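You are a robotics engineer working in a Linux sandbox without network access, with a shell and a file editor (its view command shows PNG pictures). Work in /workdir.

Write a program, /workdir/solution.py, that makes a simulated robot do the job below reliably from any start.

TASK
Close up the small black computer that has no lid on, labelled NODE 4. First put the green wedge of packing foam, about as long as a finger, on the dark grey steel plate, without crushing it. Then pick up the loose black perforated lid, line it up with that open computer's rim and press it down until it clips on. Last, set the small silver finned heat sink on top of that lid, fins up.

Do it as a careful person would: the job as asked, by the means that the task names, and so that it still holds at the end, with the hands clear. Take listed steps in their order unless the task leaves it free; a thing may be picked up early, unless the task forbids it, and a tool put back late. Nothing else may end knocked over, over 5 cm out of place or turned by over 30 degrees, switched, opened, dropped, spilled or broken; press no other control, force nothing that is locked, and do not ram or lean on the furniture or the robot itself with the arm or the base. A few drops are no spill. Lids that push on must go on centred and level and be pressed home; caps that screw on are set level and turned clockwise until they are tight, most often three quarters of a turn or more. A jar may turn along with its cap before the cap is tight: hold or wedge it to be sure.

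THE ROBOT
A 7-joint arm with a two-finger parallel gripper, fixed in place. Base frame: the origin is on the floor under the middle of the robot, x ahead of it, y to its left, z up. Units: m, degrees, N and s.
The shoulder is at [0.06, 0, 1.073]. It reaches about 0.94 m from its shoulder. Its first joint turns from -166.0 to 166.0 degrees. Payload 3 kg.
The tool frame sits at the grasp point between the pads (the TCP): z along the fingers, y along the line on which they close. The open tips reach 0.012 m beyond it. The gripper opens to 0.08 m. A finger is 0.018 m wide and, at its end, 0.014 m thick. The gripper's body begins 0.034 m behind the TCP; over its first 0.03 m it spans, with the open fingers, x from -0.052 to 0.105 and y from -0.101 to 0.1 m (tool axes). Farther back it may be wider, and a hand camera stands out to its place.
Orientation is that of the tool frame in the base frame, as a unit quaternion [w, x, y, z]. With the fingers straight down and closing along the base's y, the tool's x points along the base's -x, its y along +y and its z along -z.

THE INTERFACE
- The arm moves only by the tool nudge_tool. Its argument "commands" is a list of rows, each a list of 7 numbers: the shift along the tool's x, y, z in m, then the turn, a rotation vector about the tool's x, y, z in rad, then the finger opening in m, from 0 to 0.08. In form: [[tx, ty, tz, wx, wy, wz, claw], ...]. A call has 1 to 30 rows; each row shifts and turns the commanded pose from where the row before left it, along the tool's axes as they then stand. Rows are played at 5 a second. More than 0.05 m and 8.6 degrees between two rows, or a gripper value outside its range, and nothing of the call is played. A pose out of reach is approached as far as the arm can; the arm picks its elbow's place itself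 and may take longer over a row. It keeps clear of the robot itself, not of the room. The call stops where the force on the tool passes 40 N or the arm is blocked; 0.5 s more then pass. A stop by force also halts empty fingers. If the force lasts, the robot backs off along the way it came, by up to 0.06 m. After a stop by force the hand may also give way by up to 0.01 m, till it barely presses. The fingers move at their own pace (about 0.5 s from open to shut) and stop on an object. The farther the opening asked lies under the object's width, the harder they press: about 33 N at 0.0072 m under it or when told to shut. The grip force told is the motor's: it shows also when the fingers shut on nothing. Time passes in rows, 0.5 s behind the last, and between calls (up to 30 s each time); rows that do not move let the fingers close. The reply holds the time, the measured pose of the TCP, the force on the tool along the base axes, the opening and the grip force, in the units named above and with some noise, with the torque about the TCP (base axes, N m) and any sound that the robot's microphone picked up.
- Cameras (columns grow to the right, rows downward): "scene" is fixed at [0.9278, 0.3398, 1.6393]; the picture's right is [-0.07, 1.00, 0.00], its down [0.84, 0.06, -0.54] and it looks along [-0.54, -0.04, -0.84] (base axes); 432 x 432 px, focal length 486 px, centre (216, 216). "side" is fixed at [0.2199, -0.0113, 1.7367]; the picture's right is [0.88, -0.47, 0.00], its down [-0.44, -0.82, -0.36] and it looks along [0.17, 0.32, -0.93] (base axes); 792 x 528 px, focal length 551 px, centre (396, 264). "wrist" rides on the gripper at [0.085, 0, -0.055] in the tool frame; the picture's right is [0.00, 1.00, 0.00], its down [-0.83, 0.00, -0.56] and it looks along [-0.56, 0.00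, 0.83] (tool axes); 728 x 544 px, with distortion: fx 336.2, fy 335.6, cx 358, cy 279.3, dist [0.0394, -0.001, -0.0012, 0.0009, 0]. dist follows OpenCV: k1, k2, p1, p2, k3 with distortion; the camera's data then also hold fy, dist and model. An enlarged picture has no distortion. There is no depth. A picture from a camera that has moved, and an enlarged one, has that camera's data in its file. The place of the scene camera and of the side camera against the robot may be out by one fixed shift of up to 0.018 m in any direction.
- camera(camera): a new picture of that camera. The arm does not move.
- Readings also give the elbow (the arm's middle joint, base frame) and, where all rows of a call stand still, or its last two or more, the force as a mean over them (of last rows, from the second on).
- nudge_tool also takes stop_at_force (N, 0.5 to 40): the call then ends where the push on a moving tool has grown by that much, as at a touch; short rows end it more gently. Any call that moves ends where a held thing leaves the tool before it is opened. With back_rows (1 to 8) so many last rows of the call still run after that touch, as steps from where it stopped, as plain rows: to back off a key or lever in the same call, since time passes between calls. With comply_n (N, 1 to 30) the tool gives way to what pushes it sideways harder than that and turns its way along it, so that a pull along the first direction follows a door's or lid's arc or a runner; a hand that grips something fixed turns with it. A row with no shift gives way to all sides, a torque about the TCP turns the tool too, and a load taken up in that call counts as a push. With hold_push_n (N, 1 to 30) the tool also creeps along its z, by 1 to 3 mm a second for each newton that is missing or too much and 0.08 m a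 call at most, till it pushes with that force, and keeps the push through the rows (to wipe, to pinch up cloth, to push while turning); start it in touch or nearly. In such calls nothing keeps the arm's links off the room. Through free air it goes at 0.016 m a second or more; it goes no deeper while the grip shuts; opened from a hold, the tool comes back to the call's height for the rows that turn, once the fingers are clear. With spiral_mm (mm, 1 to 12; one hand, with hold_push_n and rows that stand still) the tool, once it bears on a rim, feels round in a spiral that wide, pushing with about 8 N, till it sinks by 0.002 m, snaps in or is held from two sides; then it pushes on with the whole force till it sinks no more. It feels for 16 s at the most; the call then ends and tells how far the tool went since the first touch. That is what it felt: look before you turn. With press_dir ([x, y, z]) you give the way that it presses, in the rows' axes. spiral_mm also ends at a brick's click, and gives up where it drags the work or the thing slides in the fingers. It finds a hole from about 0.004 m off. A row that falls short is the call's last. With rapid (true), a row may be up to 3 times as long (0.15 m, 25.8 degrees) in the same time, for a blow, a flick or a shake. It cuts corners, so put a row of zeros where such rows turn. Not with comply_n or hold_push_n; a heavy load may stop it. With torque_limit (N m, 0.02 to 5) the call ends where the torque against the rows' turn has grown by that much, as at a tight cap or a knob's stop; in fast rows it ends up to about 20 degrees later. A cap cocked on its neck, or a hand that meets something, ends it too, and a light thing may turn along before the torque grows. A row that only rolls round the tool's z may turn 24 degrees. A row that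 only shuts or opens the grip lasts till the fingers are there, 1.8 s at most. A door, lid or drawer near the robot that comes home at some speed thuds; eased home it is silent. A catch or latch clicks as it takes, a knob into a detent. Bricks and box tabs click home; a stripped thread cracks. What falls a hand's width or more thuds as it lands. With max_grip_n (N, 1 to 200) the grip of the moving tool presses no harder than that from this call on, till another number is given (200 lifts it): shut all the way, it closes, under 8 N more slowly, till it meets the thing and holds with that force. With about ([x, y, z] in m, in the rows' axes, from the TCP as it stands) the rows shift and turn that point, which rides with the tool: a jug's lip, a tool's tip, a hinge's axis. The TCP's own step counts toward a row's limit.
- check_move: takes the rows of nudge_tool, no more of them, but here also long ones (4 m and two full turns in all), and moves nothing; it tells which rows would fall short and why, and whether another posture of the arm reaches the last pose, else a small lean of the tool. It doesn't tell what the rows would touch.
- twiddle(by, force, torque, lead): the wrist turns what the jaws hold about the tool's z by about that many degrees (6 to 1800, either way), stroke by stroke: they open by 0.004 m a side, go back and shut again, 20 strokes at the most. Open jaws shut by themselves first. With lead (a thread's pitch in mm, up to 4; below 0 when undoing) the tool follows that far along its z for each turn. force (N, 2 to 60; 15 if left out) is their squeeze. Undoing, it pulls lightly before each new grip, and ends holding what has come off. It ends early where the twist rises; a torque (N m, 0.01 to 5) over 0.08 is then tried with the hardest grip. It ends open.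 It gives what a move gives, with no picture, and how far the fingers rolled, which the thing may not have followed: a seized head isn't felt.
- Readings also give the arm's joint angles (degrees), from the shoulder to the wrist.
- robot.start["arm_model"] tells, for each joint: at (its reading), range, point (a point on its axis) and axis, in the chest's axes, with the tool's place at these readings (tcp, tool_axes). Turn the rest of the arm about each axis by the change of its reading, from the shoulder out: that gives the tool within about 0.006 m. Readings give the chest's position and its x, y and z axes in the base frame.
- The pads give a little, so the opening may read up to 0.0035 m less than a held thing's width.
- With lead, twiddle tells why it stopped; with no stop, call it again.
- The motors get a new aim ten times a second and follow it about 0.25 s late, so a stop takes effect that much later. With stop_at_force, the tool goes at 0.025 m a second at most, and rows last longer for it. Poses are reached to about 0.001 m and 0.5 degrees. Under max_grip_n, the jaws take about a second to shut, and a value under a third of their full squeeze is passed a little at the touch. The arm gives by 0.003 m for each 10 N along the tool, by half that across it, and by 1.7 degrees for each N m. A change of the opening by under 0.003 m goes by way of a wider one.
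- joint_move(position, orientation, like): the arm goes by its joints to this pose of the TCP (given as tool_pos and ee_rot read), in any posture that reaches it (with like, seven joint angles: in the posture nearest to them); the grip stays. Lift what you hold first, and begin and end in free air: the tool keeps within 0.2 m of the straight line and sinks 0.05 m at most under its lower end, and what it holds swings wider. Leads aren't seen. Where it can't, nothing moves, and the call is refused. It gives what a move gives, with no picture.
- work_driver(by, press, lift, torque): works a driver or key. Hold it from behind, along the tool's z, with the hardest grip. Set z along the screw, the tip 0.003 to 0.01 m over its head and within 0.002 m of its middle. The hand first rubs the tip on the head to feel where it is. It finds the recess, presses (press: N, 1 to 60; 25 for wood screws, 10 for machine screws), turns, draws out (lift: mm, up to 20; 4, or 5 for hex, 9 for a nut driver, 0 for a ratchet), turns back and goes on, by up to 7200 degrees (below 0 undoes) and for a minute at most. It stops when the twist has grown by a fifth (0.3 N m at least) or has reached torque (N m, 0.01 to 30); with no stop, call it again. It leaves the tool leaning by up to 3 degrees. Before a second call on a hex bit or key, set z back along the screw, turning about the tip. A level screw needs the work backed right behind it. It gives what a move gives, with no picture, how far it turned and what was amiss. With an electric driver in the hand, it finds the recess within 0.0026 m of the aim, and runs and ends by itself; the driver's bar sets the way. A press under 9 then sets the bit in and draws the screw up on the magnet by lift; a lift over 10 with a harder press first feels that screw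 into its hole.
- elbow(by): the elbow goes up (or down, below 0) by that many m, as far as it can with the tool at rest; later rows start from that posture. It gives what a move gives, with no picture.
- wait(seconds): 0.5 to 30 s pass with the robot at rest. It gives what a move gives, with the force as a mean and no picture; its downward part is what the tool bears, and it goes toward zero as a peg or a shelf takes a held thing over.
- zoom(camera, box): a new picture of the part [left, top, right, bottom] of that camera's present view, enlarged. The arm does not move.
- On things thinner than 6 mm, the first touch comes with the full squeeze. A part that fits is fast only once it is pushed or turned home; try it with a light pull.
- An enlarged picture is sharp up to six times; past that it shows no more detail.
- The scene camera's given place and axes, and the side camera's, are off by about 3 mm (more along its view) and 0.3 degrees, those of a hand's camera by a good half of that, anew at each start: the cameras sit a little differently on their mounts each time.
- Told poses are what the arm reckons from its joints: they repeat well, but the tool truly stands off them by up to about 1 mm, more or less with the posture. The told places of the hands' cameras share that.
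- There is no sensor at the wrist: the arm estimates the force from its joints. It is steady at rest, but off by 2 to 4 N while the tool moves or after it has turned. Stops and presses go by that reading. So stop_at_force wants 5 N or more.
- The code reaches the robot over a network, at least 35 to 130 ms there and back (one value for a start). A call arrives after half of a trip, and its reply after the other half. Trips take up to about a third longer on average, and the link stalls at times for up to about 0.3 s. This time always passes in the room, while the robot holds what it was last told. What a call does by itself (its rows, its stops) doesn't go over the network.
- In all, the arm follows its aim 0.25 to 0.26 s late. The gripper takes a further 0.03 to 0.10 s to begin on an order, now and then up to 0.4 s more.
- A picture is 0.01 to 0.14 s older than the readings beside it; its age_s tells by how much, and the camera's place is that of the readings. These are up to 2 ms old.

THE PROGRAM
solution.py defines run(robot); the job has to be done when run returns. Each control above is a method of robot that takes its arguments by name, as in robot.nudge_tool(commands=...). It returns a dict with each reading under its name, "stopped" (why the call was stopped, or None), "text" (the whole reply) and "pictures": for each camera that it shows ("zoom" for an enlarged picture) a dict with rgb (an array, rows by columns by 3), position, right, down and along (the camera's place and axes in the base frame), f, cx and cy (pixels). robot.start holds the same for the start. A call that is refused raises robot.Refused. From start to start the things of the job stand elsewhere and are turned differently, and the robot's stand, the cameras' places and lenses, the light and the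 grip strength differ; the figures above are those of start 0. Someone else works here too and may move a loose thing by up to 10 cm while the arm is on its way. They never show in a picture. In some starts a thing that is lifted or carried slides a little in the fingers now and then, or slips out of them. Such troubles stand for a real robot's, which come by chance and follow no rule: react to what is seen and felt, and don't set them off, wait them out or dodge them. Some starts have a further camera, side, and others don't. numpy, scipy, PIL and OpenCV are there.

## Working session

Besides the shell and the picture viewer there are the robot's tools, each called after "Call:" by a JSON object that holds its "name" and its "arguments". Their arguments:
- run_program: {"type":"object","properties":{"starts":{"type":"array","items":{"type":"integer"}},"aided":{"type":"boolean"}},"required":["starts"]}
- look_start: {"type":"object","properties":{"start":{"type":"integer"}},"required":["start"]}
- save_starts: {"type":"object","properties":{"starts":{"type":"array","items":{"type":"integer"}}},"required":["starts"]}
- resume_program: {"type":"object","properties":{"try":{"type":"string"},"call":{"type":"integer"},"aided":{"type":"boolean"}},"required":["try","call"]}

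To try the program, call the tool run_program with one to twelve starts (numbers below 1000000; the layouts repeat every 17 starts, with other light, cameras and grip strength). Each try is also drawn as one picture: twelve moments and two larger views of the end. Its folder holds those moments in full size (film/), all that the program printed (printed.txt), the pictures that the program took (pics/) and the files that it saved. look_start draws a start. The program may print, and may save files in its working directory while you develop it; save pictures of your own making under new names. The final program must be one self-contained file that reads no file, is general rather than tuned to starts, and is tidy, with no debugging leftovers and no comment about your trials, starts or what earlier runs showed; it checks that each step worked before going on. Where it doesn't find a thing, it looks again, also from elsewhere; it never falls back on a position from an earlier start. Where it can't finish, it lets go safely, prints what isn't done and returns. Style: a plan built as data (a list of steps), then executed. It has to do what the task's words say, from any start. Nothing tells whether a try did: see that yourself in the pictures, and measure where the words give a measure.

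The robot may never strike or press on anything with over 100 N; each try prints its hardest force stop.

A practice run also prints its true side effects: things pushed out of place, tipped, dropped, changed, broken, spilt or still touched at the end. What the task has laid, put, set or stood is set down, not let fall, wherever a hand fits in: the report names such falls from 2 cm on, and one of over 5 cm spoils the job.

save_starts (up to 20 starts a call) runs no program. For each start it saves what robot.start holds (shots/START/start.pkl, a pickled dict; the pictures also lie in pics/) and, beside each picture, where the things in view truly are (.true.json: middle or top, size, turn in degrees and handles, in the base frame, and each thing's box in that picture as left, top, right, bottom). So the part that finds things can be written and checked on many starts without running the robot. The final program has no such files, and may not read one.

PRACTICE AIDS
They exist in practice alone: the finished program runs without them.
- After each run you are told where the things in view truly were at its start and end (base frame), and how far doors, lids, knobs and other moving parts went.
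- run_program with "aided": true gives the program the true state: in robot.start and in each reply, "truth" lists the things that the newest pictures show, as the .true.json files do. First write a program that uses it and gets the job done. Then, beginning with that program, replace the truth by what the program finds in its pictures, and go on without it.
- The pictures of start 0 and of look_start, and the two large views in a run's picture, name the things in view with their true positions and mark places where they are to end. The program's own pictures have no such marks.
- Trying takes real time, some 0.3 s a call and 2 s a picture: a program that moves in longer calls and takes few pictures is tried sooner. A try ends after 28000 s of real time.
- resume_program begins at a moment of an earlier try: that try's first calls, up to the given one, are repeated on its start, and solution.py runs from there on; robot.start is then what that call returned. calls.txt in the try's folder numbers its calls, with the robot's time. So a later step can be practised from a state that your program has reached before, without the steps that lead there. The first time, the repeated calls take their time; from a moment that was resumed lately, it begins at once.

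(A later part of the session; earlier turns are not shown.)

View /workdir/pics/m_scene_0.png

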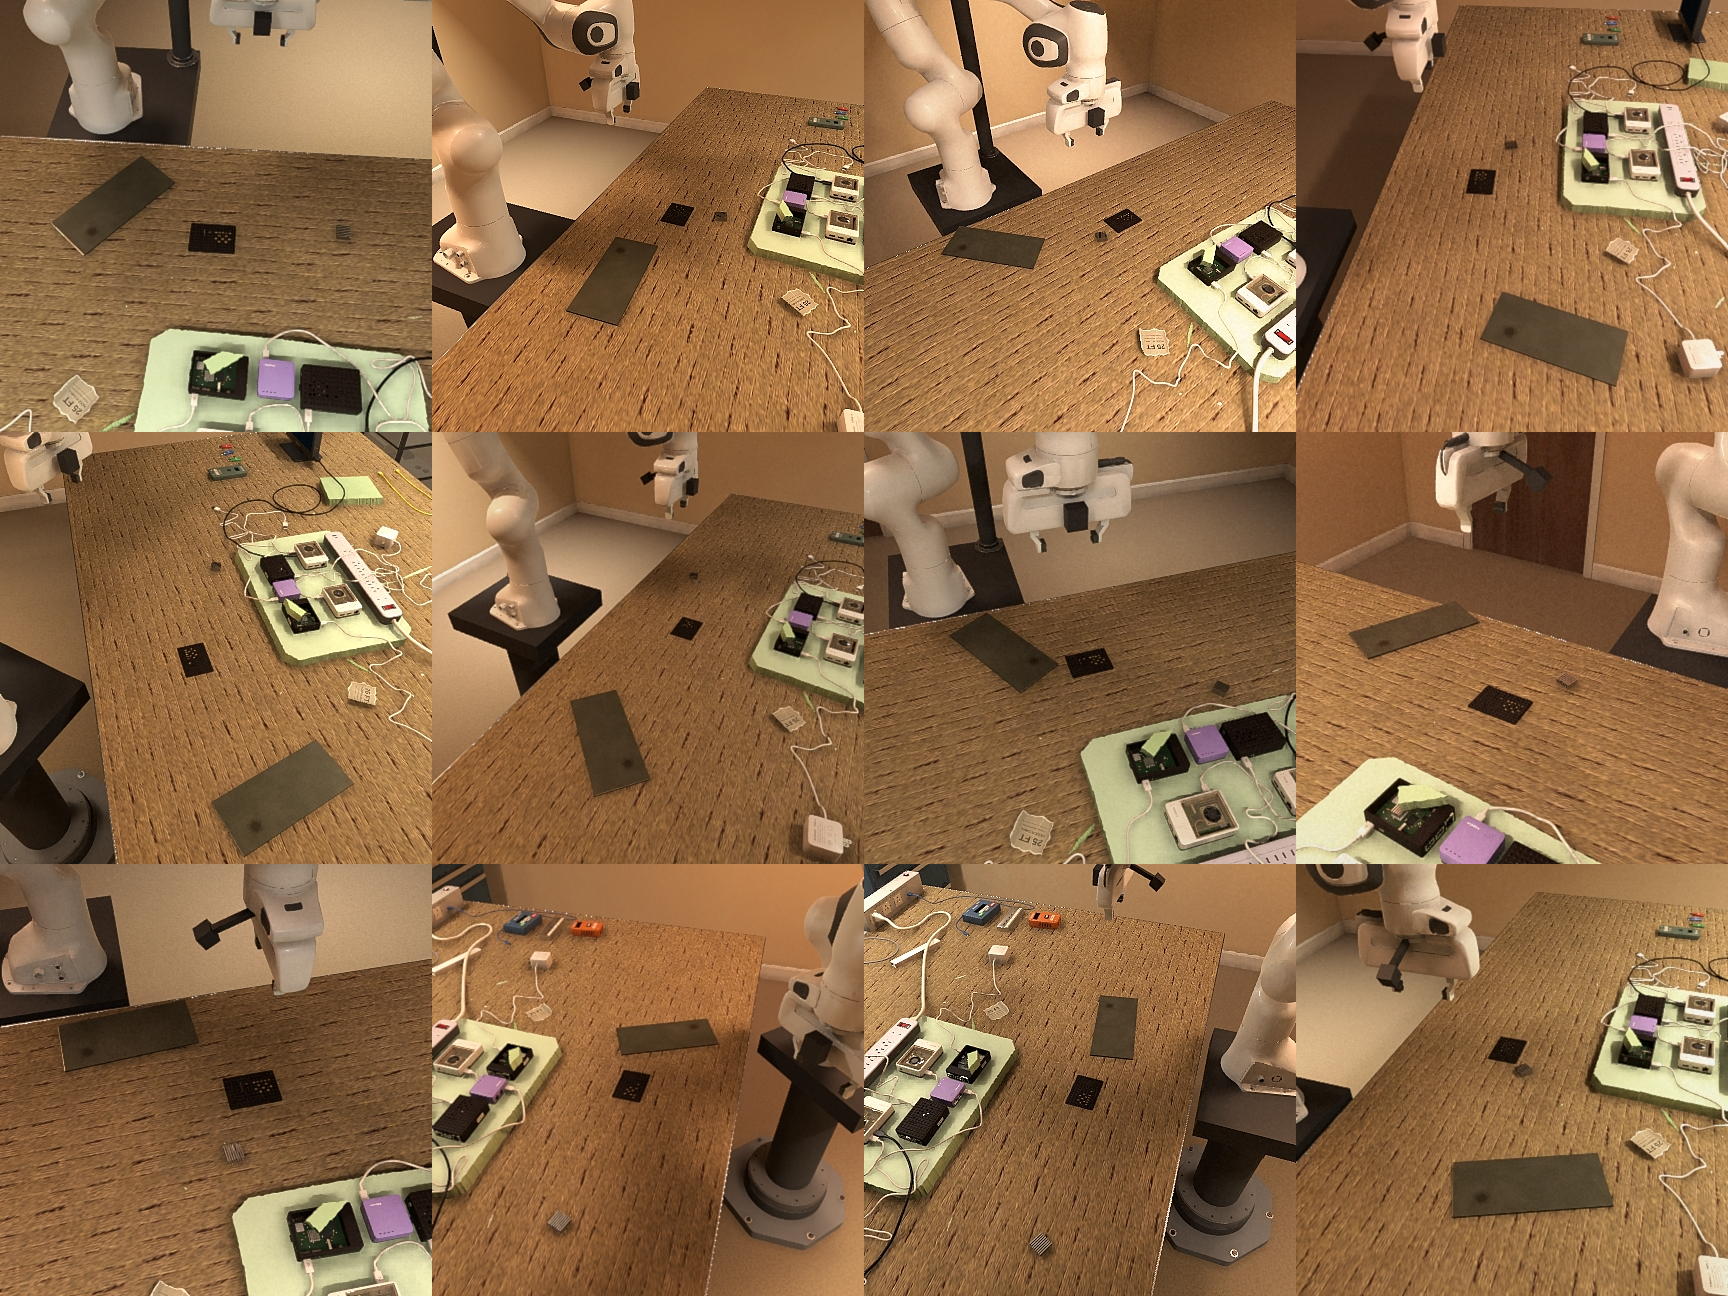

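View /workdir/pics/m_scene_12.png

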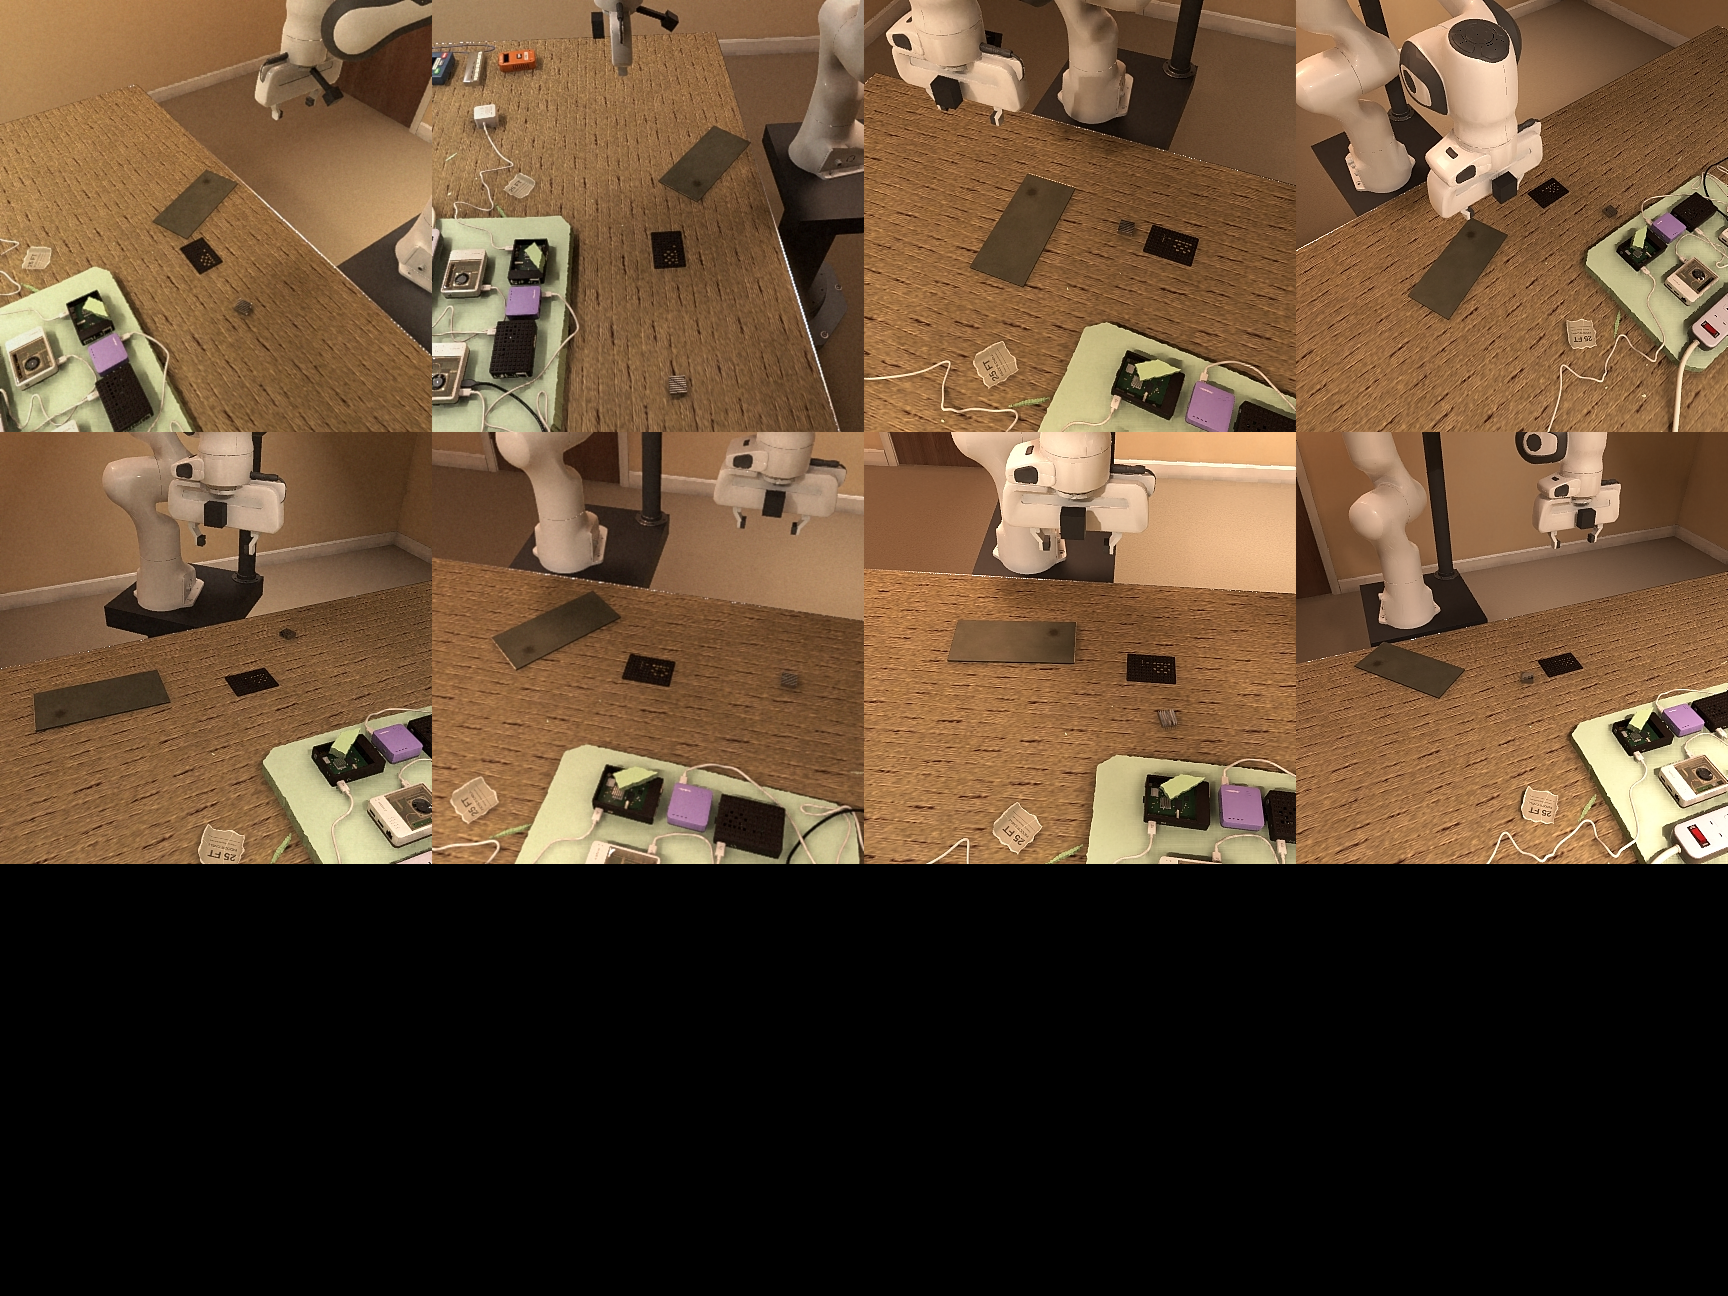

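```bash
cd /workdir && mkdir -p dev && cat > dev/lib0.py <<'E'
import time, pickle
import numpy as np, cv2
from scipy.spatial.transform import Rotation as Rot
def quat_R(q): return Rot.from_quat([q[1],q[2],q[3],q[0]]).as_matrix()
def down(yaw, pitch=0.0):
    """fingers down; hand faces azimuth yaw (deg); pitch>0 swings the fingers forward"""
    return Rot.from_euler('z',yaw,degrees=True).as_matrix()@Rot.from_euler('y',-pitch,degrees=True).as_matrix()@np.diag([-1.,1,-1])
class Arm:
    def __init__(s,robot):
        s.r=robot; s.last=robot.start; s.claw=0.08
    @property
    def p(s): return np.array(s.last['tool_pos'])
    @property
    def R(s): return quat_R(s.last['ee_rot'])
    def rows(s,p,R,step=0.04,turn=7.5,claw=None):
        p0,R0=s.p,s.R
        rv=Rot.from_matrix(R0.T@R).as_rotvec()
        n=int(max(1,np.ceil(np.linalg.norm(p-p0)/step),np.ceil(np.degrees(np.linalg.norm(rv))/turn)))
        out=[]
        for i in range(n):
            Ri=R0@Rot.from_rotvec(rv*i/n).as_matrix()
            out.append([*map(float,Ri.T@(p-p0)/n),*map(float,rv/n),s.claw])
        return out
    def go(s,p,R=None,step=0.04,**k):
        R=s.R if R is None else R
        rows=s.rows(np.array(p,float),R,step)
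        for i in range(0,len(rows),30):
            s.last=s.r.nudge_tool(commands=rows[i:i+30],**k)
            if s.last['stopped']: break
        print('go',np.round(p,4),'->',s.p,'roterr',np.round(np.degrees(Rot.from_matrix(s.R.T@R).as_rotvec()),2),s.last['stopped'],s.last['wrist_force'],s.last['width'],s.last['clock'])
        return s.last
    def grip(s,w,n=1,**k):
        s.claw=w
        s.last=s.r.nudge_tool(commands=[[0,0,0,0,0,0,w]]*n,**k)
        print('grip',w,s.last['text'])
        return s.last
def proj(pic,P):
    d=np.asarray(P)-pic['position']
    x,y,z=d@pic['right'],d@pic['down'],d@pic['along']
    return pic['cx']+pic['f']*x/z,pic['cy']+pic.get('fy',pic['f'])*y/z
E
cat dev/lib0.py > solution.py; cat >> solution.py <<'E'
def run(robot):
    a=Arm(robot)
    print(robot.start.keys()); print(robot.start['truth'])
    print(dir(robot))
    tr=robot.start['truth']
    T={t['name']:t for t in (tr['things'] if isinstance(tr,dict) else tr)}
    def look(name,dist,pitch,yaw=None,half=0.07):
        c=np.array(T[name]['centre'])
        yaw=np.degrees(np.arctan2(c[1],c[0]-0.06)) if yaw is None else yaw
        R=down(yaw,pitch)
        cam=c-dist*(R@np.array([-0.56,0,0.828]))
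        t=time.time()
        r=a.go(cam-R@np.array([0.085,0,-0.055]),R)
        print(time.time()-t,r['text'],list(r['pictures']),[k for k in r])
        t=time.time()
        r=robot.camera(camera='wrist'); pic=r['pictures']['wrist']
        print(time.time()-t,r['text'])
        u,v=proj(pic,c); h=half/dist*336
        t=time.time()
        r=robot.zoom(camera='wrist',box=[int(u-h),int(v-h),int(u+h),int(v+h)])
        print(time.time()-t,r['text'],[int(u-h),int(v-h),int(u+h),int(v+h)],{k:(v if k!='rgb' else v.shape) for k,v in r['pictures']['zoom'].items()})
    look('black computer lid',0.2,-34)
    look('heat sink',0.18,-34,half=0.04)
    look('heat sink',0.18,0,half=0.04)
    a.go(a.p+[0,0,0.1])
    look('studded computer',0.2,0)
    look('studded computer',0.2,-25)
    look('studded computer',0.22,0,yaw=-60)
    look('studded computer',0.22,0,yaw=90)
E
```

```text
(no output)
```

Call:
{"name": "run_program", "arguments": {"starts": [0], "aided": true}}

```text
start 0: the program ran to its end; ended at 23 s after 22 calls; force stops 0; side effects: none; picture: runs/002_start0/film.png
truly, at the start (base frame, m): foam wedge middle [0.696, 0.34, 0.835], turned -91.0 degrees; steel plate middle [0.358, 0.086, 0.782], turned 50.0 degrees; studded computer middle [0.71, 0.333, 0.817], turned 87.0 degrees; heat sink middle [0.399, 0.565, 0.785], turned -3.0 degrees; black computer lid middle [0.43, 0.3, 0.782], turned -90.0 degrees
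truly, at the end (base frame, m): foam wedge middle [0.696, 0.34, 0.835], turned -91.0 degrees; steel plate middle [0.358, 0.086, 0.782], turned 50.0 degrees; studded computer middle [0.71, 0.333, 0.817], turned 87.0 degrees; heat sink middle [0.399, 0.565, 0.785], turned -3.0 degrees; black computer lid middle [0.43, 0.3, 0.782], turned -90.0 degrees; node 4 power button middle [0.689, 0.286, 0.82], slid to -0.0 (shut 0.0, open 0.001); memory card middle [0.708, 0.291, 0.809], turned 177.0 degrees; adapter lead plug middle [0.751, 0.296, 0.813], turned 87.0 degrees; router reset button middle [0.718, 0.397, 0.819], slid to -0.0 (shut 0.0, open 0.001); adapter lead plug middle [0.789, 0.386, 0.813], turned -92.0 degrees; router power plug middle [0.672, 0.41, 0.813], turned -92.0 degrees; clear computer lid middle [0.831, 0.363, 0.828], turned -92.0 degrees; mini router middle [0.711, 0.427, 0.817], turned -92.0 degrees; fan-cooled computer middle [0.831, 0.352, 0.817], turned -92.0 degrees; node 2 cooling fan middle [0.832, 0.371, 0.823], turned to -0.0 degrees (shut 0.0, open 360.0); node 3 power button middle [0.7, 0.468, 0.82], slid to -0.0 (shut 0.0, open 0.001)
truly, parts that move: node 2 cooling fan turns from 0 (shut) to 360 (open) degrees: -0 at the start, -0 to -0 on the way, -0 at the end; node 4 power button slides from 0 (shut) to 1 (open) mm: -0 at the start, -0 to -0 on the way, -0 at the end; router reset button slides from 0 (shut) to 1 (open) mm: -0 at the start, -0 to -0 on the way, -0 at the end; node 3 power button slides from 0 (shut) to 1 (open) mm: -0 at the start, -0 to -0 on the way, -0 at the end; node 2 power button slides from 0 (shut) to 1 (open) mm: -0 at the start, -0 to -0 on the way, -0 at the end
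-01,  8.893e-01,  1.000e-04]), 'down': array([0.8514, 0.438 , 0.2885]), 'along': array([ 0.2565,  0.1321, -0.9575]), 'f': 778.7, 'cx': 360.8, 'cy': 263.6, 'age_s': 0.026, 'rgb': (543, 728, 3)}
go [0.6909 0.3661 0.9442] -> [0.6913 0.3665 0.9445] roterr [ 0.1  -0.06 -0.26] None [-0.7, 2.0, -1.3] 0.08 17.4
1.1578738689422607 clock: 17.4
tool_pos: [0.6913, 0.3665, 0.9445]
ee_rot: [0.0, 0.502, 0.865, 0.001]
wrist_force: [-0.7, 2.0, -1.3]
ft_torque: [-0.3, -0.07, -0.08]
width: 0.08
gripper_force: 0.1
joint angles: [52.3, 43.9, -30.8, 78.3, 23.3, 63.9, 78.7]
elbow: [0.2591, 0.188, 1.2512]
joints allow a turn about the tool's z of: [50.0, -310.0]
chest position: [0.0001, 0.0001, 1.0729]
chest axes: [[1.0, 0.0, 0.0], [0.0, 1.0, 0.0], [0.0, 0.0, 1.0]] [] ['stopped', 'text', 'clock', 'tool_pos', 'ee_rot', 'wrist_force', 'ft_torque', 'width', 'gripper_force', 'joint angles', 'elbow', "joints allow a turn about the tool's z of", 'chest position', 'chest axes', 'truth', 'pictures']
0.9267570972442627 taken
0.6269230842590332 2.54 times; it has an f, cx and cy of its own [250, 172, 464, 386] {'position': array([0.6489, 0.4402, 0.9988]), 'right': array([0.8675, 0.4973, 0.0014]), 'down': array([ 0.4112, -0.7187,  0.5606]), 'along': array([ 0.2798, -0.4859, -0.828 ]), 'f': 854.5, 'cx': 366.6, 'cy': 271.8, 'age_s': 0.05, 'rgb': (543, 728, 3)}
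go [0.71   0.2948 0.9442] -> [0.7104 0.2949 0.9445] roterr [-0.   -0.16  0.49] None [1.5, 0.9, 3.5] 0.08 22.6
1.9239270687103271 clock: 22.6
tool_pos: [0.7104, 0.2949, 0.9445]
ee_rot: [0.001, 0.71, -0.704, 0.001]
wrist_force: [1.5, 0.9, 3.5]
ft_torque: [-0.15, 0.03, 0.01]
width: 0.08
gripper_force: 0.2
joint angles: [30.2, 36.8, -7.4, 84.2, 5.0, 59.4, -68.8]
elbow: [0.2862, 0.1189, 1.277]
joints allow a turn about the tool's z of: [200.0, -150.0]
chest position: [0.0001, 0.0001, 1.0729]
chest axes: [[1.0, 0.0, 0.0], [0.0, 1.0, 0.0], [0.0, 0.0, 1.0]] [] ['stopped', 'text', 'clock', 'tool_pos', 'ee_rot', 'wrist_force', 'ft_torque', 'width', 'gripper_force', 'joint angles', 'elbow', "joints allow a turn about the tool's z of", 'chest position', 'chest axes', 'truth', 'pictures']
0.8581089973449707 taken
0.6802148818969727 2.55 times; it has an f, cx and cy of its own [250, 172, 464, 385] {'position': array([0.7111, 0.21  , 0.9991]), 'right': array([-1.    , -0.0063,  0.0022]), 'down': array([-0.004 ,  0.8281,  0.5606]), 'along': array([-0.0053,  0.5606, -0.8281]), 'f': 858.4, 'cx': 366.7, 'cy': 273.1, 'age_s': 0.044, 'rgb': (543, 728, 3)}
```

```bash
cd /workdir && ls runs/002_start0 runs/002_start0/pics; head -c 2500 runs/002_start0/printed.txt; grep '^go' runs/002_start0/printed.txt; cat runs/002_start0/calls.txt | cut -c1-150
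```

```text
runs/002_start0:
calls.txt
film
film.png
pics
printed.txt
solution.py

runs/002_start0/pics:
000_scene.json
000_scene.png
000_side.json
000_side.png
000_wrist.json
000_wrist.png
002_wrist.json
002_wrist.png
003_zoom.json
003_zoom.png
006_wrist.json
006_wrist.png
007_zoom.json
007_zoom.png
009_wrist.json
009_wrist.png
010_zoom.json
010_zoom.png
014_wrist.json
014_wrist.png
015_zoom.json
015_zoom.png
017_wrist.json
017_wrist.png
018_zoom.json
018_zoom.png
021_wrist.json
021_wrist.png
022_zoom.json
022_zoom.png
025_wrist.json
025_wrist.png
026_zoom.json
026_zoom.png
dict_keys(['stopped', 'text', 'clock', 'tool_pos', 'ee_rot', 'wrist_force', 'ft_torque', 'width', 'gripper_force', 'joint angles', 'elbow', 'chest position', 'chest axes', 'truth', 'pictures', 'arm_model'])
[{'name': 'foam wedge', 'centre': [0.696, 0.34, 0.835], 'size': [0.066, 0.037, 0.018], 'yaw': -91.0, 'tilt': 13, 'foot_top_z': [0.82, 0.849]}, {'name': 'steel plate', 'centre': [0.358, 0.086, 0.782], 'size': [0.11, 0.25, 0.005], 'yaw': 50.0, 'tilt': 0, 'foot_top_z': [0.78, 0.785]}, {'name': 'studded computer', 'centre': [0.71, 0.333, 0.817], 'size': [0.094, 0.067, 0.024], 'yaw': 87.0, 'tilt': 0, 'foot_top_z': [0.805, 0.828]}, {'name': 'heat sink', 'centre': [0.399, 0.565, 0.785], 'size': [0.028, 0.028, 0.011], 'yaw': -3.0, 'tilt': 0, 'foot_top_z': [0.78, 0.791]}, {'name': 'black computer lid', 'centre': [0.43, 0.3, 0.782], 'size': [0.094, 0.067, 0.004], 'yaw': -90.0, 'tilt': 0, 'foot_top_z': [0.78, 0.784]}]
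['Refused', '__class__', '__delattr__', '__dict__', '__dir__', '__doc__', '__eq__', '__firstlineno__', '__format__', '__ge__', '__getattr__', '__getattribute__', '__getstate__', '__gt__', '__hash__', '__init__', '__init_subclass__', '__le__', '__lt__', '__module__', '__ne__', '__new__', '__reduce__', '__reduce_ex__', '__repr__', '__setattr__', '__sizeof__', '__static_attributes__', '__str__', '__subclasshook__', '__weakref__', '_answer', '_n', 'start']
go [0.4607 0.3249 0.8888] -> [0.4606 0.3256 0.8888] roterr [0.11 0.03 0.33] None [-1.6, 2.3, 3.1] 0.08 2.6
1.0878145694732666 clock: 2.6
tool_pos: [0.4606, 0.3256, 0.8888]
ee_rot: [-0.276, -0.322, 0.901, -0.096]
wrist_force: [-1.6, 2.3, 3.1]
ft_torque: [-0.21, -0.41, 0.12]
width: 0.08
gripper_force: 0.0
joint angles: [55.9, 29.7, -18.8, 104.7, 8.0, 81.4, -6.3]
elbow: [0.208, 0.1709, 1.309]
joints allow a turn about the tool's z of: [160.0, -250.0]
chest position: [0.0001, 0.0001, 1.0729]
chest axes: [[1.0, 0.0, 0.0], [0.0, 1.0, 0.0], [0.0, 0.0, 1.0]] [] ['stopped', 'text', 'clock', 'tool_pos', 'ee_rot', 'wrist_force', 'ft_torque', 'width', 'gripper_force', 'joint angles', 'elbow', "joints allow a turn about the tool's z of", 'chest position', 'chest axes', 'truth', 'pictures']
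0.7997212409973145 taken
0.5937309265136719 2.32 times; it has an f, cx and cy of its own [239, 160, 474, 395] {'position': array([0.4296, 0.3   , 0.9812]), 'right': array([-0.6311,  0.7756,  0.0029]), 'down': array([0.7756, 0.6311, 0.0045]), 'along': array([ 0.0017,  0.0051, -1.    ]), 'f': 778.7, 'cx': 367.6, 'cy': 275.1, 'age_go [0.4607 0.3249 0.8888] -> [0.4606 0.3256 0.8888] roterr [0.11 0.03 0.33] None [-1.6, 2.3, 3.1] 0.08 2.6
go [0.4193 0.5989 0.8718] -> [0.4236 0.5693 0.8721] roterr [ 1.   -0.1  -1.74] None [1.1, 0.4, 3.9] 0.08 5.3
go [0.3909 0.5515 0.879 ] -> [0.3907 0.5526 0.8799] roterr [-0.21  0.14 -0.21] None [2.2, 0.9, 1.5] 0.08 7.3
go [0.3907 0.5526 0.9799] -> [0.3914 0.5521 0.9794] roterr [0. 0. 0.] None [0.1, -0.3, 1.5] 0.08 8.7
go [0.686  0.3207 0.9276] -> [0.6851 0.3218 0.9261] roterr [ 0.28 -0.17  0.06] None [-0.1, 0.0, 1.3] 0.08 12.1
go [0.7298 0.3432 0.9286] -> [0.7157 0.3348 0.9274] roterr [-0.09  7.6   0.11] None [0.2, 0.3, 1.3] 0.08 14.3
go [0.6909 0.3661 0.9442] -> [0.6913 0.3665 0.9445] roterr [ 0.1  -0.06 -0.26] None [-0.7, 2.0, -1.3] 0.08 17.4
go [0.71   0.2948 0.9442] -> [0.7104 0.2949 0.9445] roterr [-0.   -0.16  0.49] None [1.5, 0.9, 3.5] 0.08 22.6
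1 2.6 s nudge_tool
2 2.7 s camera
3 2.8 s zoom
4 5.3 s nudge_tool
5 5.4 s camera
6 5.5 s zoom
7 7.3 s nudge_tool
8 7.4 s camera
9 7.5 s zoom
10 8.7 s nudge_tool
11 12.1 s nudge_tool
12 12.1 s camera
13 12.2 s zoom
14 14.3 s nudge_tool
15 14.3 s camera
16 14.4 s zoom
17 17.4 s nudge_tool
18 17.5 s camera
19 17.6 s zoom
20 22.6 s nudge_tool
21 22.7 s camera
22 22.8 s zoom
```

```bash
cd /workdir && cat > mont.py <<'E'
import sys
from PIL import Image, ImageDraw
def mont(out,files,n=2,w=728,label=True):
    ims=[Image.open(f).convert('RGB') for f in files]
    ims=[im.resize((w,int(im.height*w/im.width)),Image.LANCZOS) for im in ims]
    h=max(i.height for i in ims)
    M=Image.new('RGB',(w*n,h*((len(ims)+n-1)//n)))
    for i,im in enumerate(ims):
        if label: ImageDraw.Draw(im).text((3,3),files[i].replace('runs/','').replace('pics/',''),fill=(0,255,255))
        M.paste(im,((i%n)*w,(i//n)*h))
    M.save(out)
if __name__=='__main__':
    mont(sys.argv[1],sys.argv[4:],int(sys.argv[2]),int(sys.argv[3]))
E
cd runs/002_start0/pics; python3 /workdir/mont.py /workdir/pics/a.png 2 728 002_wrist.png 003_zoom.png 007_zoom.png 010_zoom.png;  python3 /workdir/mont.py /workdir/pics/b.png 2 728 015_zoom.png 018_zoom.png 022_zoom.png 026_zoom.png
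```

```text
(no output)
```

View /workdir/pics/a.png

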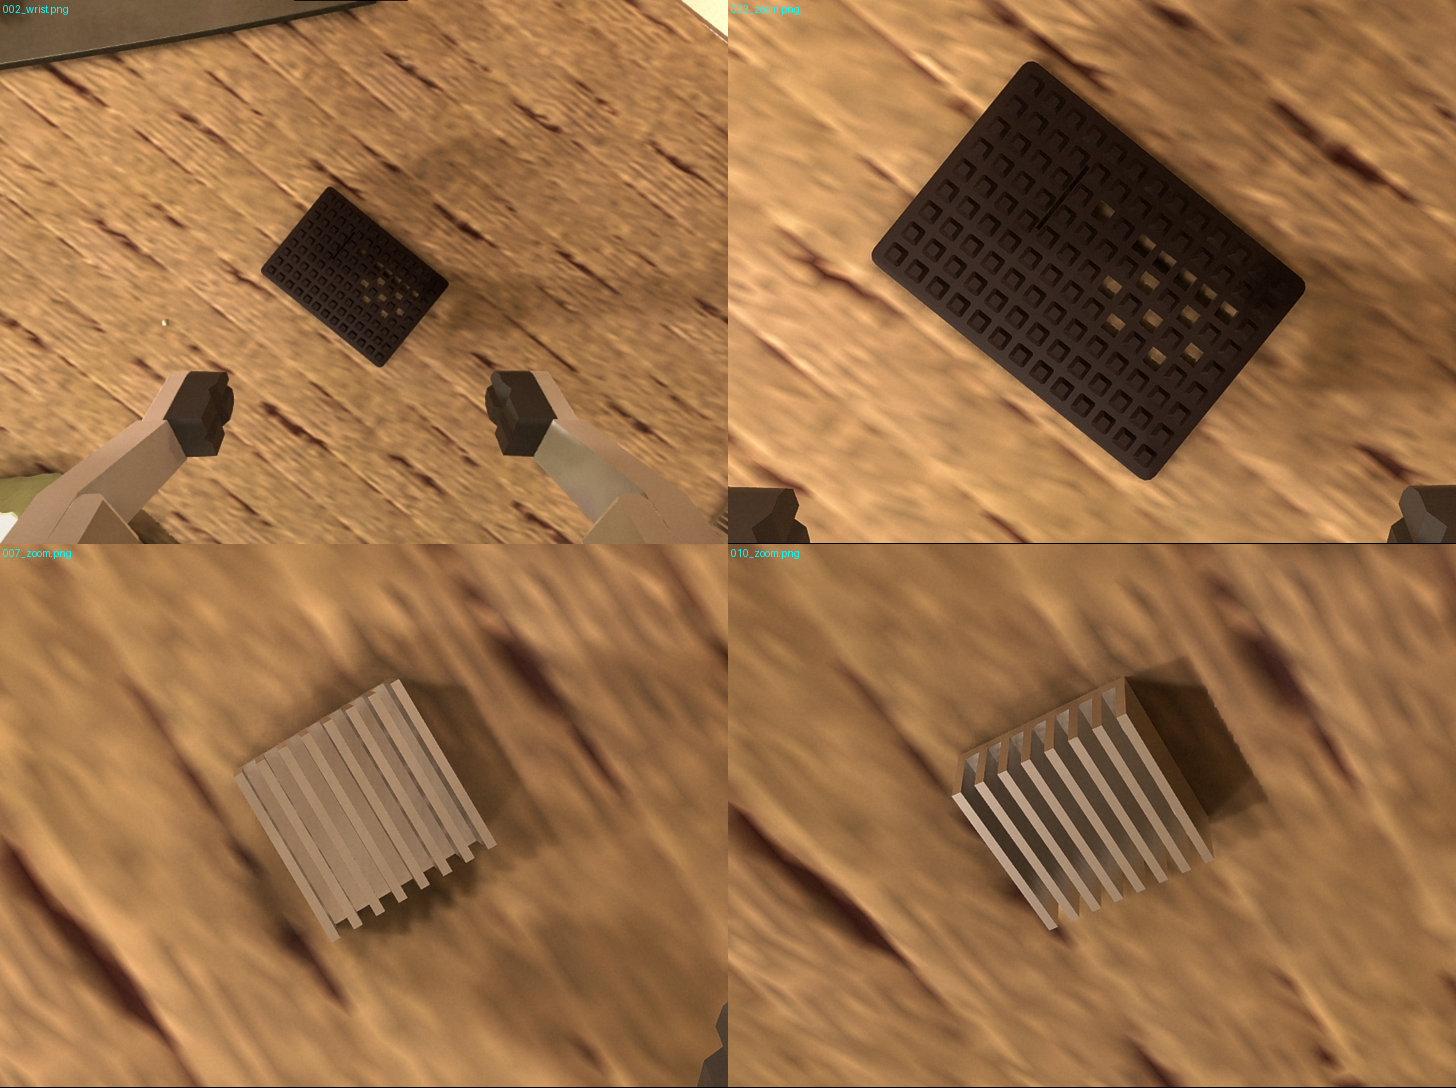

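View /workdir/pics/b.png

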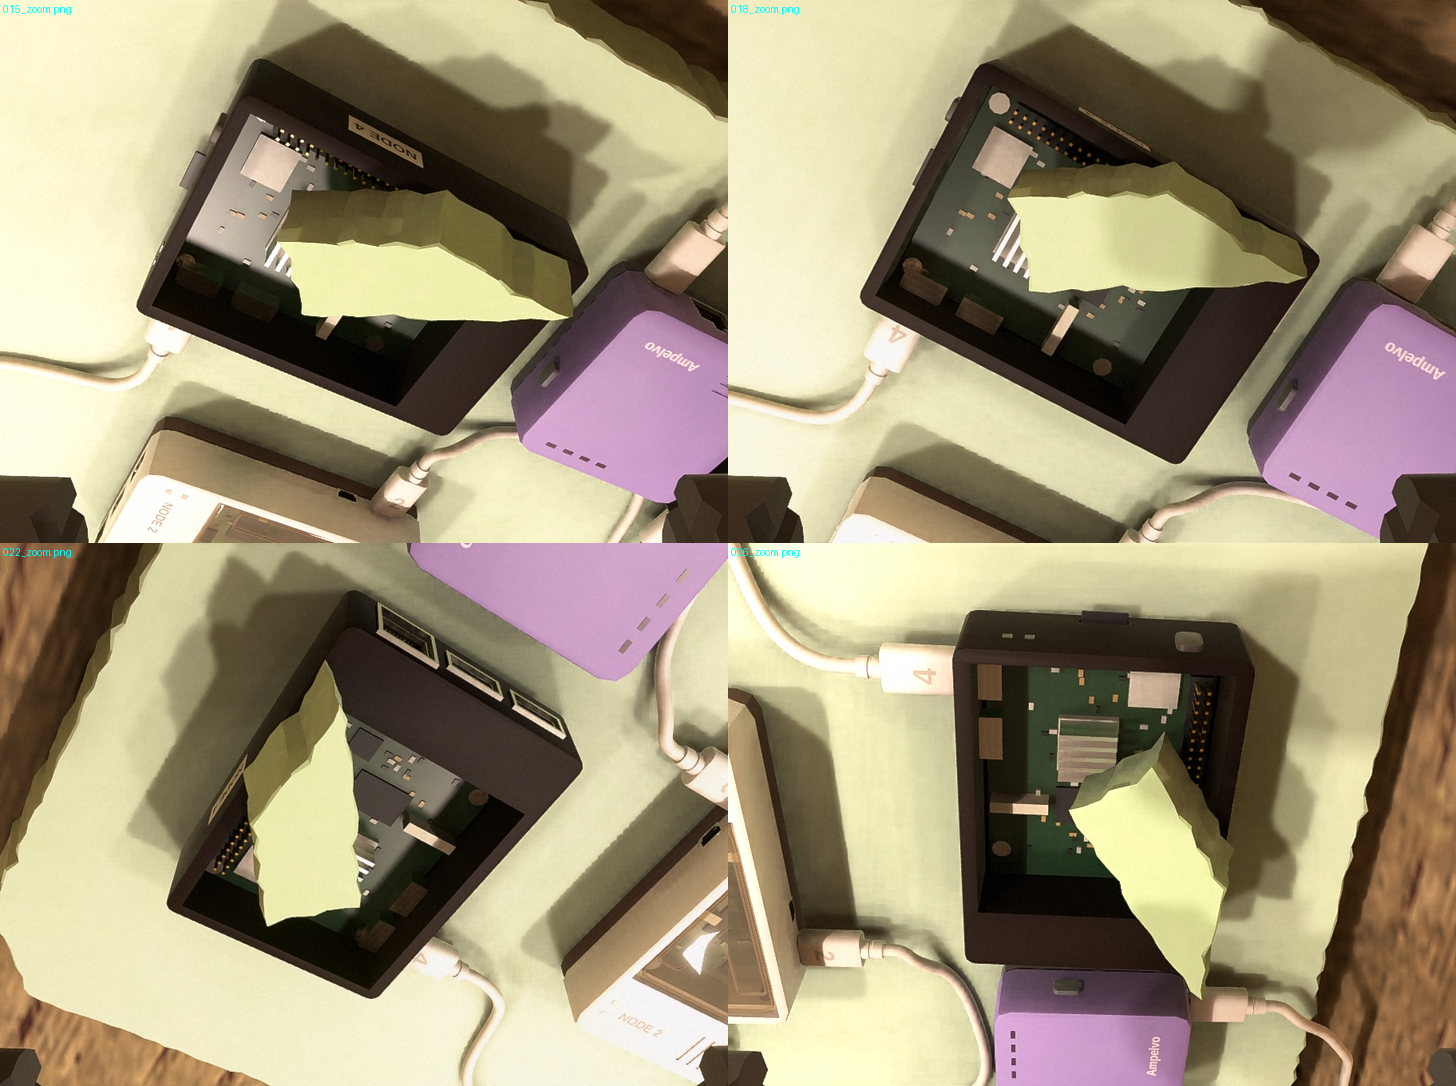

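```bash
cd /workdir && cat > dev/util.py <<'E'
import json, numpy as np, cv2
from PIL import Image
def load(f):
    f=f.replace('.png','')
    d=json.load(open(f+'.json'))
    for k in ('position','right','down','along','dist'):
        if k in d: d[k]=np.array(d[k],float)
    d['rgb']=np.array(Image.open(f+'.png').convert('RGB'))
    return d
def ray(p,u,v):
    d=p['along']+p['right']*(u-p['cx'])/p['f']+p['down']*(v-p['cy'])/p.get('fy',p['f'])
    return d/np.linalg.norm(d)
def tri(obs):
    A=np.zeros((3,3));b=np.zeros(3)
    for p,u,v in obs:
        d=ray(p,u,v);M=np.eye(3)-np.outer(d,d);A+=M;b+=M@p['position']
    x=np.linalg.solve(A,b)
    return x,[np.linalg.norm(np.cross(x-p['position'],ray(p,u,v)))*1000 for p,u,v in obs]
E
cat runs/002_start0/pics/015_zoom.json; echo; cat > dev/t1.py <<'E'
from util import *
np.set_printoptions(precision=4,suppress=True)
A,B,C,D=[load('../runs/002_start0/pics/%03d_zoom'%i) for i in (15,18,22,26)]
def t(n,*o):
    x,r=tri(o);print(n,x,np.round(r,1))
t('tip top',(A,573,316),(B,1306-728,273),(C,338,700-543),(D,1201-728,998-543))
t('blunt far top',(A,302,316),(B,1030-728,291),(C,360,905-543),(D,1070-728,812-543))
t('blunt near top',(A,277,239),(B,1008-728,198),(C,268,925-543),(D,1153-728,764-543))
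t('shoulder top',(A,439,243),(B,1165-728,192),(D,1227-728,891-543))
t('shoulder bot',(A,446,190),(B,1173-728,162),(C,244,768-543),(D,1233-728,850-543))
t('blunt near bot',(A,292,190),(B,1019-728,171),(D,1164-728,734-543))
t('tip bot',(A,570,262),(C,327,661-543))
t('inner corner far right',(A,399,403),(B,1128-728,424),(C,524,814-543),(D,978-728,912-543))
t('inner corner far left',(A,153,307),(B,876-728,294),(C,371,987-543),(D,971-728,664-543))
t('inner corner near left',(A,251,111),(B,989-728,82),(D,1235-728,677-543))
E
cd dev; python3 t1.py
```

```text
{"position": [0.6098, 0.2825, 0.9806], "right": [-0.4565, 0.8897, 0.0061], "down": [0.7399, 0.3758, 0.5579], "along": [0.4941, 0.2592, -0.8299], "f": 775.5, "cx": 372.1, "cy": 264.8, "age_s": 0.049}
tip top [0.6824 0.3706 0.8443] [0.6 0.8 0.1 0.3]
blunt far top [0.716  0.3197 0.8355] [0.5 0.3 0.3 0.3]
blunt near top [0.6978 0.3054 0.8384] [0.1 0.2 0.5 0.4]
shoulder top [0.6796 0.3345 0.8454] [0.3 0.4 0.2]
shoulder bot [0.6755 0.3362 0.8269] [0.3 0.4 0.3 0.3]
blunt near bot [0.6939 0.3056 0.8232] [0.5 0.5 0.3]
tip bot [0.6787 0.371  0.829 ] [0.5 0.5]
inner corner far right [0.7403 0.3584 0.8255] [0.7 0.3 0.6 0.4]
inner corner far left [0.7375 0.2877 0.8256] [0.5 0.7 0.5 0.3]
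inner corner near left [0.6789 0.2903 0.8251] [0.2 0.3 0.4]
```

```bash
cd /workdir && cat dev/lib0.py > solution.py; cat >> solution.py <<'E'
def run(robot):
    a=Arm(robot)
    def tr(r,*names):
        for t in r['truth']:
            if t['name'] in names: print('   T',t)
    def snap(*names):
        r=robot.camera(camera='wrist'); tr(r,*names)
    R=down(123)
    a.claw=0.05
    a.go([0.45,0.35,1.0],down(90))
    a.go([0.695,0.328,0.90],R)
    for i in range(2):
        a.last=robot.nudge_tool(commands=[[0,0,0,0,0,0,a.claw]]); print(a.p,a.last['ee_rot'],a.last['wrist_force'])
    for i in range(3): a.go([0.695,0.328,0.90],R)
    snap('foam wedge')
    a.go([0.695,0.328,0.8435],R,stop_at_force=6)
    snap('foam wedge')
    a.grip(0.0,max_grip_n=4)
    snap('foam wedge')
    a.go([0.695,0.328,0.89],R,step=0.015)
    snap('foam wedge')
    a.go([0.358,0.086,0.85],down(60),step=0.03)
    snap('foam wedge')
    a.go([0.358,0.086,0.806],down(60),stop_at_force=5); print(a.last['text'])
    snap('foam wedge')
    a.grip(0.05)
    a.go([0.358,0.086,0.88])
    snap('foam wedge')
    a.claw=0.08
    R=down(90)
    a.go([0.43,0.30,0.85],R);a.go([0.43,0.30,0.81],R)
    snap('black computer lid')
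    a.go([0.43,0.30,0.785],R,stop_at_force=6); print(a.last['text'])
    a.last=robot.wait(seconds=0.5); print(a.last['text'])
    a.go([0.43,0.30,0.7928],R)
    snap('black computer lid')
    a.grip(0.0,max_grip_n=25)
    snap('black computer lid')
    a.go([0.43,0.30,0.87],R,step=0.015)
    snap('black computer lid')
    R=down(87)
    a.go([0.71,0.333,0.87],R,step=0.03)
    snap('black computer lid','studded computer')
    a.go([0.71,0.333,0.85],R)
    a.go([0.71,0.333,0.85],R)
    snap('black computer lid','studded computer')
    a.go([0.71,0.333,0.83],R,stop_at_force=8); print(a.last['text'])
    snap('black computer lid','studded computer')
    a.last=robot.nudge_tool(commands=[[0,0,0,0,0,0,0]]*8,hold_push_n=20); print(a.last['text'])
    snap('black computer lid','studded computer')
    a.grip(0.08)
    a.go([0.71,0.333,0.92],R)
    snap('black computer lid','studded computer')
E
```

```text
(no output)
```

Call:
{"name": "run_program", "arguments": {"starts": [0], "aided": true}}

```text
start 0: the program ran to its end; ended at 49 s after 44 calls; force stops 0; side effects: none; picture: runs/003_start0/film.png
truly, at the start (base frame, m): foam wedge middle [0.696, 0.34, 0.835], turned -91.0 degrees; steel plate middle [0.358, 0.086, 0.782], turned 50.0 degrees; studded computer middle [0.71, 0.333, 0.817], turned 87.0 degrees; heat sink middle [0.399, 0.565, 0.785], turned -3.0 degrees; black computer lid middle [0.43, 0.3, 0.782], turned -90.0 degrees
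truly, at the end (base frame, m): foam wedge middle [0.366, 0.086, 0.794], turned -155.0 degrees; steel plate middle [0.358, 0.086, 0.782], turned 50.0 degrees; studded computer middle [0.71, 0.334, 0.817], turned 87.0 degrees; heat sink middle [0.399, 0.565, 0.785], turned -3.0 degrees; black computer lid middle [0.71, 0.334, 0.831], turned -93.0 degrees; node 4 power button middle [0.689, 0.287, 0.82], slid to -0.0 (shut 0.0, open 0.001); memory card middle [0.708, 0.292, 0.809], turned 177.0 degrees; adapter lead plug middle [0.751, 0.298, 0.813], turned 87.0 degrees; router reset button middle [0.718, 0.397, 0.819], slid to -0.0 (shut 0.0, open 0.001); router power plug middle [0.672, 0.41, 0.813], turned -92.0 degrees; mini router middle [0.711, 0.427, 0.817], turned -92.0 degrees; adapter lead plug middle [0.789, 0.386, 0.813], turned -92.0 degrees; clear computer lid middle [0.831, 0.363, 0.828], turned -92.0 degrees; fan-cooled computer middle [0.831, 0.353, 0.817], turned -92.0 degrees; node 2 cooling fan middle [0.832, 0.371, 0.823], turned to -0.0 degrees (shut 0.0, open 360.0); node 3 power button middle [0.7, 0.468, 0.82], slid to -0.0 (shut 0.0, open 0.001)
truly, parts that move: node 2 cooling fan turns from 0 (shut) to 360 (open) degrees: -0 at the start, -0 to -0 on the way, -0 at the end; node 4 power button slides from 0 (shut) to 1 (open) mm: -0 at the start, -0 to -0 on the way, -0 at the end; router reset button slides from 0 (shut) to 1 (open) mm: -0 at the start, -0 to -0 on the way, -0 at the end; node 3 power button slides from 0 (shut) to 1 (open) mm: -0 at the start, -0 to -0 on the way, -0 at the end
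.725, -0.001]
wrist_force: [1.2, -0.9, 0.4]
ft_torque: [0.19, 0.22, 0.15]
width: 0.0659
gripper_force: 22.3
joint angles: [49.3, 53.0, -30.1, 79.1, 29.0, 55.5, -74.4]
elbow: [0.284, 0.1969, 1.206]
joints allow a turn about the tool's z of: [200.0, -170.0]
chest position: [0.0001, 0.0001, 1.0729]
chest axes: [[1.0, 0.0, 0.0], [0.0, 1.0, 0.0], [0.0, 0.0, 1.0]]
stopped in row 1: the force on the tool changed by as much as was asked; the commanded pose now lies on the row's line, as far along as the tool got
   T {'name': 'studded computer', 'centre': [0.71, 0.333, 0.817], 'size': [0.094, 0.067, 0.024], 'yaw': 87.0, 'tilt': 0, 'foot_top_z': [0.805, 0.828]}
   T {'name': 'black computer lid', 'centre': [0.71, 0.333, 0.832], 'size': [0.094, 0.067, 0.004], 'yaw': -93.0, 'tilt': 0, 'foot_top_z': [0.83, 0.834]}
clock: 45.4
tool_pos: [0.7113, 0.3332, 0.8396]
ee_rot: [0.003, -0.688, 0.725, -0.001]
wrist_force: [-3.6, -3.7, 20.3]
mean force: [-3.29, -3.4, 16.39]
ft_torque: [0.0, 0.21, 0.14]
width: 0.0659
gripper_force: 22.3
joint angles: [48.9, 53.3, -29.7, 78.9, 29.0, 55.1, -74.4]
elbow: [0.2852, 0.1958, 1.2041]
joints allow a turn about the tool's z of: [200.0, -160.0]
chest position: [-0.0008, -0.0002, 1.0731]
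chest axes: [[1.0, 0.0, 0.0006], [0.0, 1.0, 0.0003], [-0.0006, -0.0003, 1.0]]
heard: snap
   T {'name': 'studded computer', 'centre': [0.711, 0.334, 0.817], 'size': [0.094, 0.067, 0.024], 'yaw': 87.0, 'tilt': 0, 'foot_top_z': [0.805, 0.828]}
   T {'name': 'black computer lid', 'centre': [0.711, 0.334, 0.83], 'size': [0.094, 0.067, 0.004], 'yaw': -93.0, 'tilt': 0, 'foot_top_z': [0.828, 0.832]}
grip 0.08 clock: 47.3
tool_pos: [0.7104, 0.3335, 0.8397]
ee_rot: [0.003, -0.688, 0.725, 0.0]
wrist_force: [0.5, -1.2, -1.4]
mean force: [0.42, -0.98, -1.21]
ft_torque: [0.08, 0.16, 0.04]
width: 0.08
gripper_force: 0.0
joint angles: [49.0, 53.0, -29.5, 79.3, 28.8, 54.9, -74.3]
elbow: [0.2849, 0.196, 1.206]
joints allow a turn about the tool's z of: [200.0, -160.0]
chest position: [0.0002, -0.0002, 1.0732]
chest axes: [[1.0, 0.0, 0.0], [0.0, 1.0, 0.0], [0.0, 0.0, 1.0]]
go [0.71  0.333 0.92 ] -> [0.7095 0.3325 0.9067] roterr [0.33 0.15 0.  ] None [-0.5, 1.3, -0.2] 0.08 48.5
   T {'name': 'studded computer', 'centre': [0.71, 0.334, 0.817], 'size': [0.094, 0.067, 0.024], 'yaw': 87.0, 'tilt': 0, 'foot_top_z': [0.805, 0.828]}
   T {'name': 'black computer lid', 'centre': [0.71, 0.334, 0.831], 'size': [0.094, 0.067, 0.004], 'yaw': -93.0, 'tilt': 0, 'foot_top_z': [0.829, 0.833]}
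```

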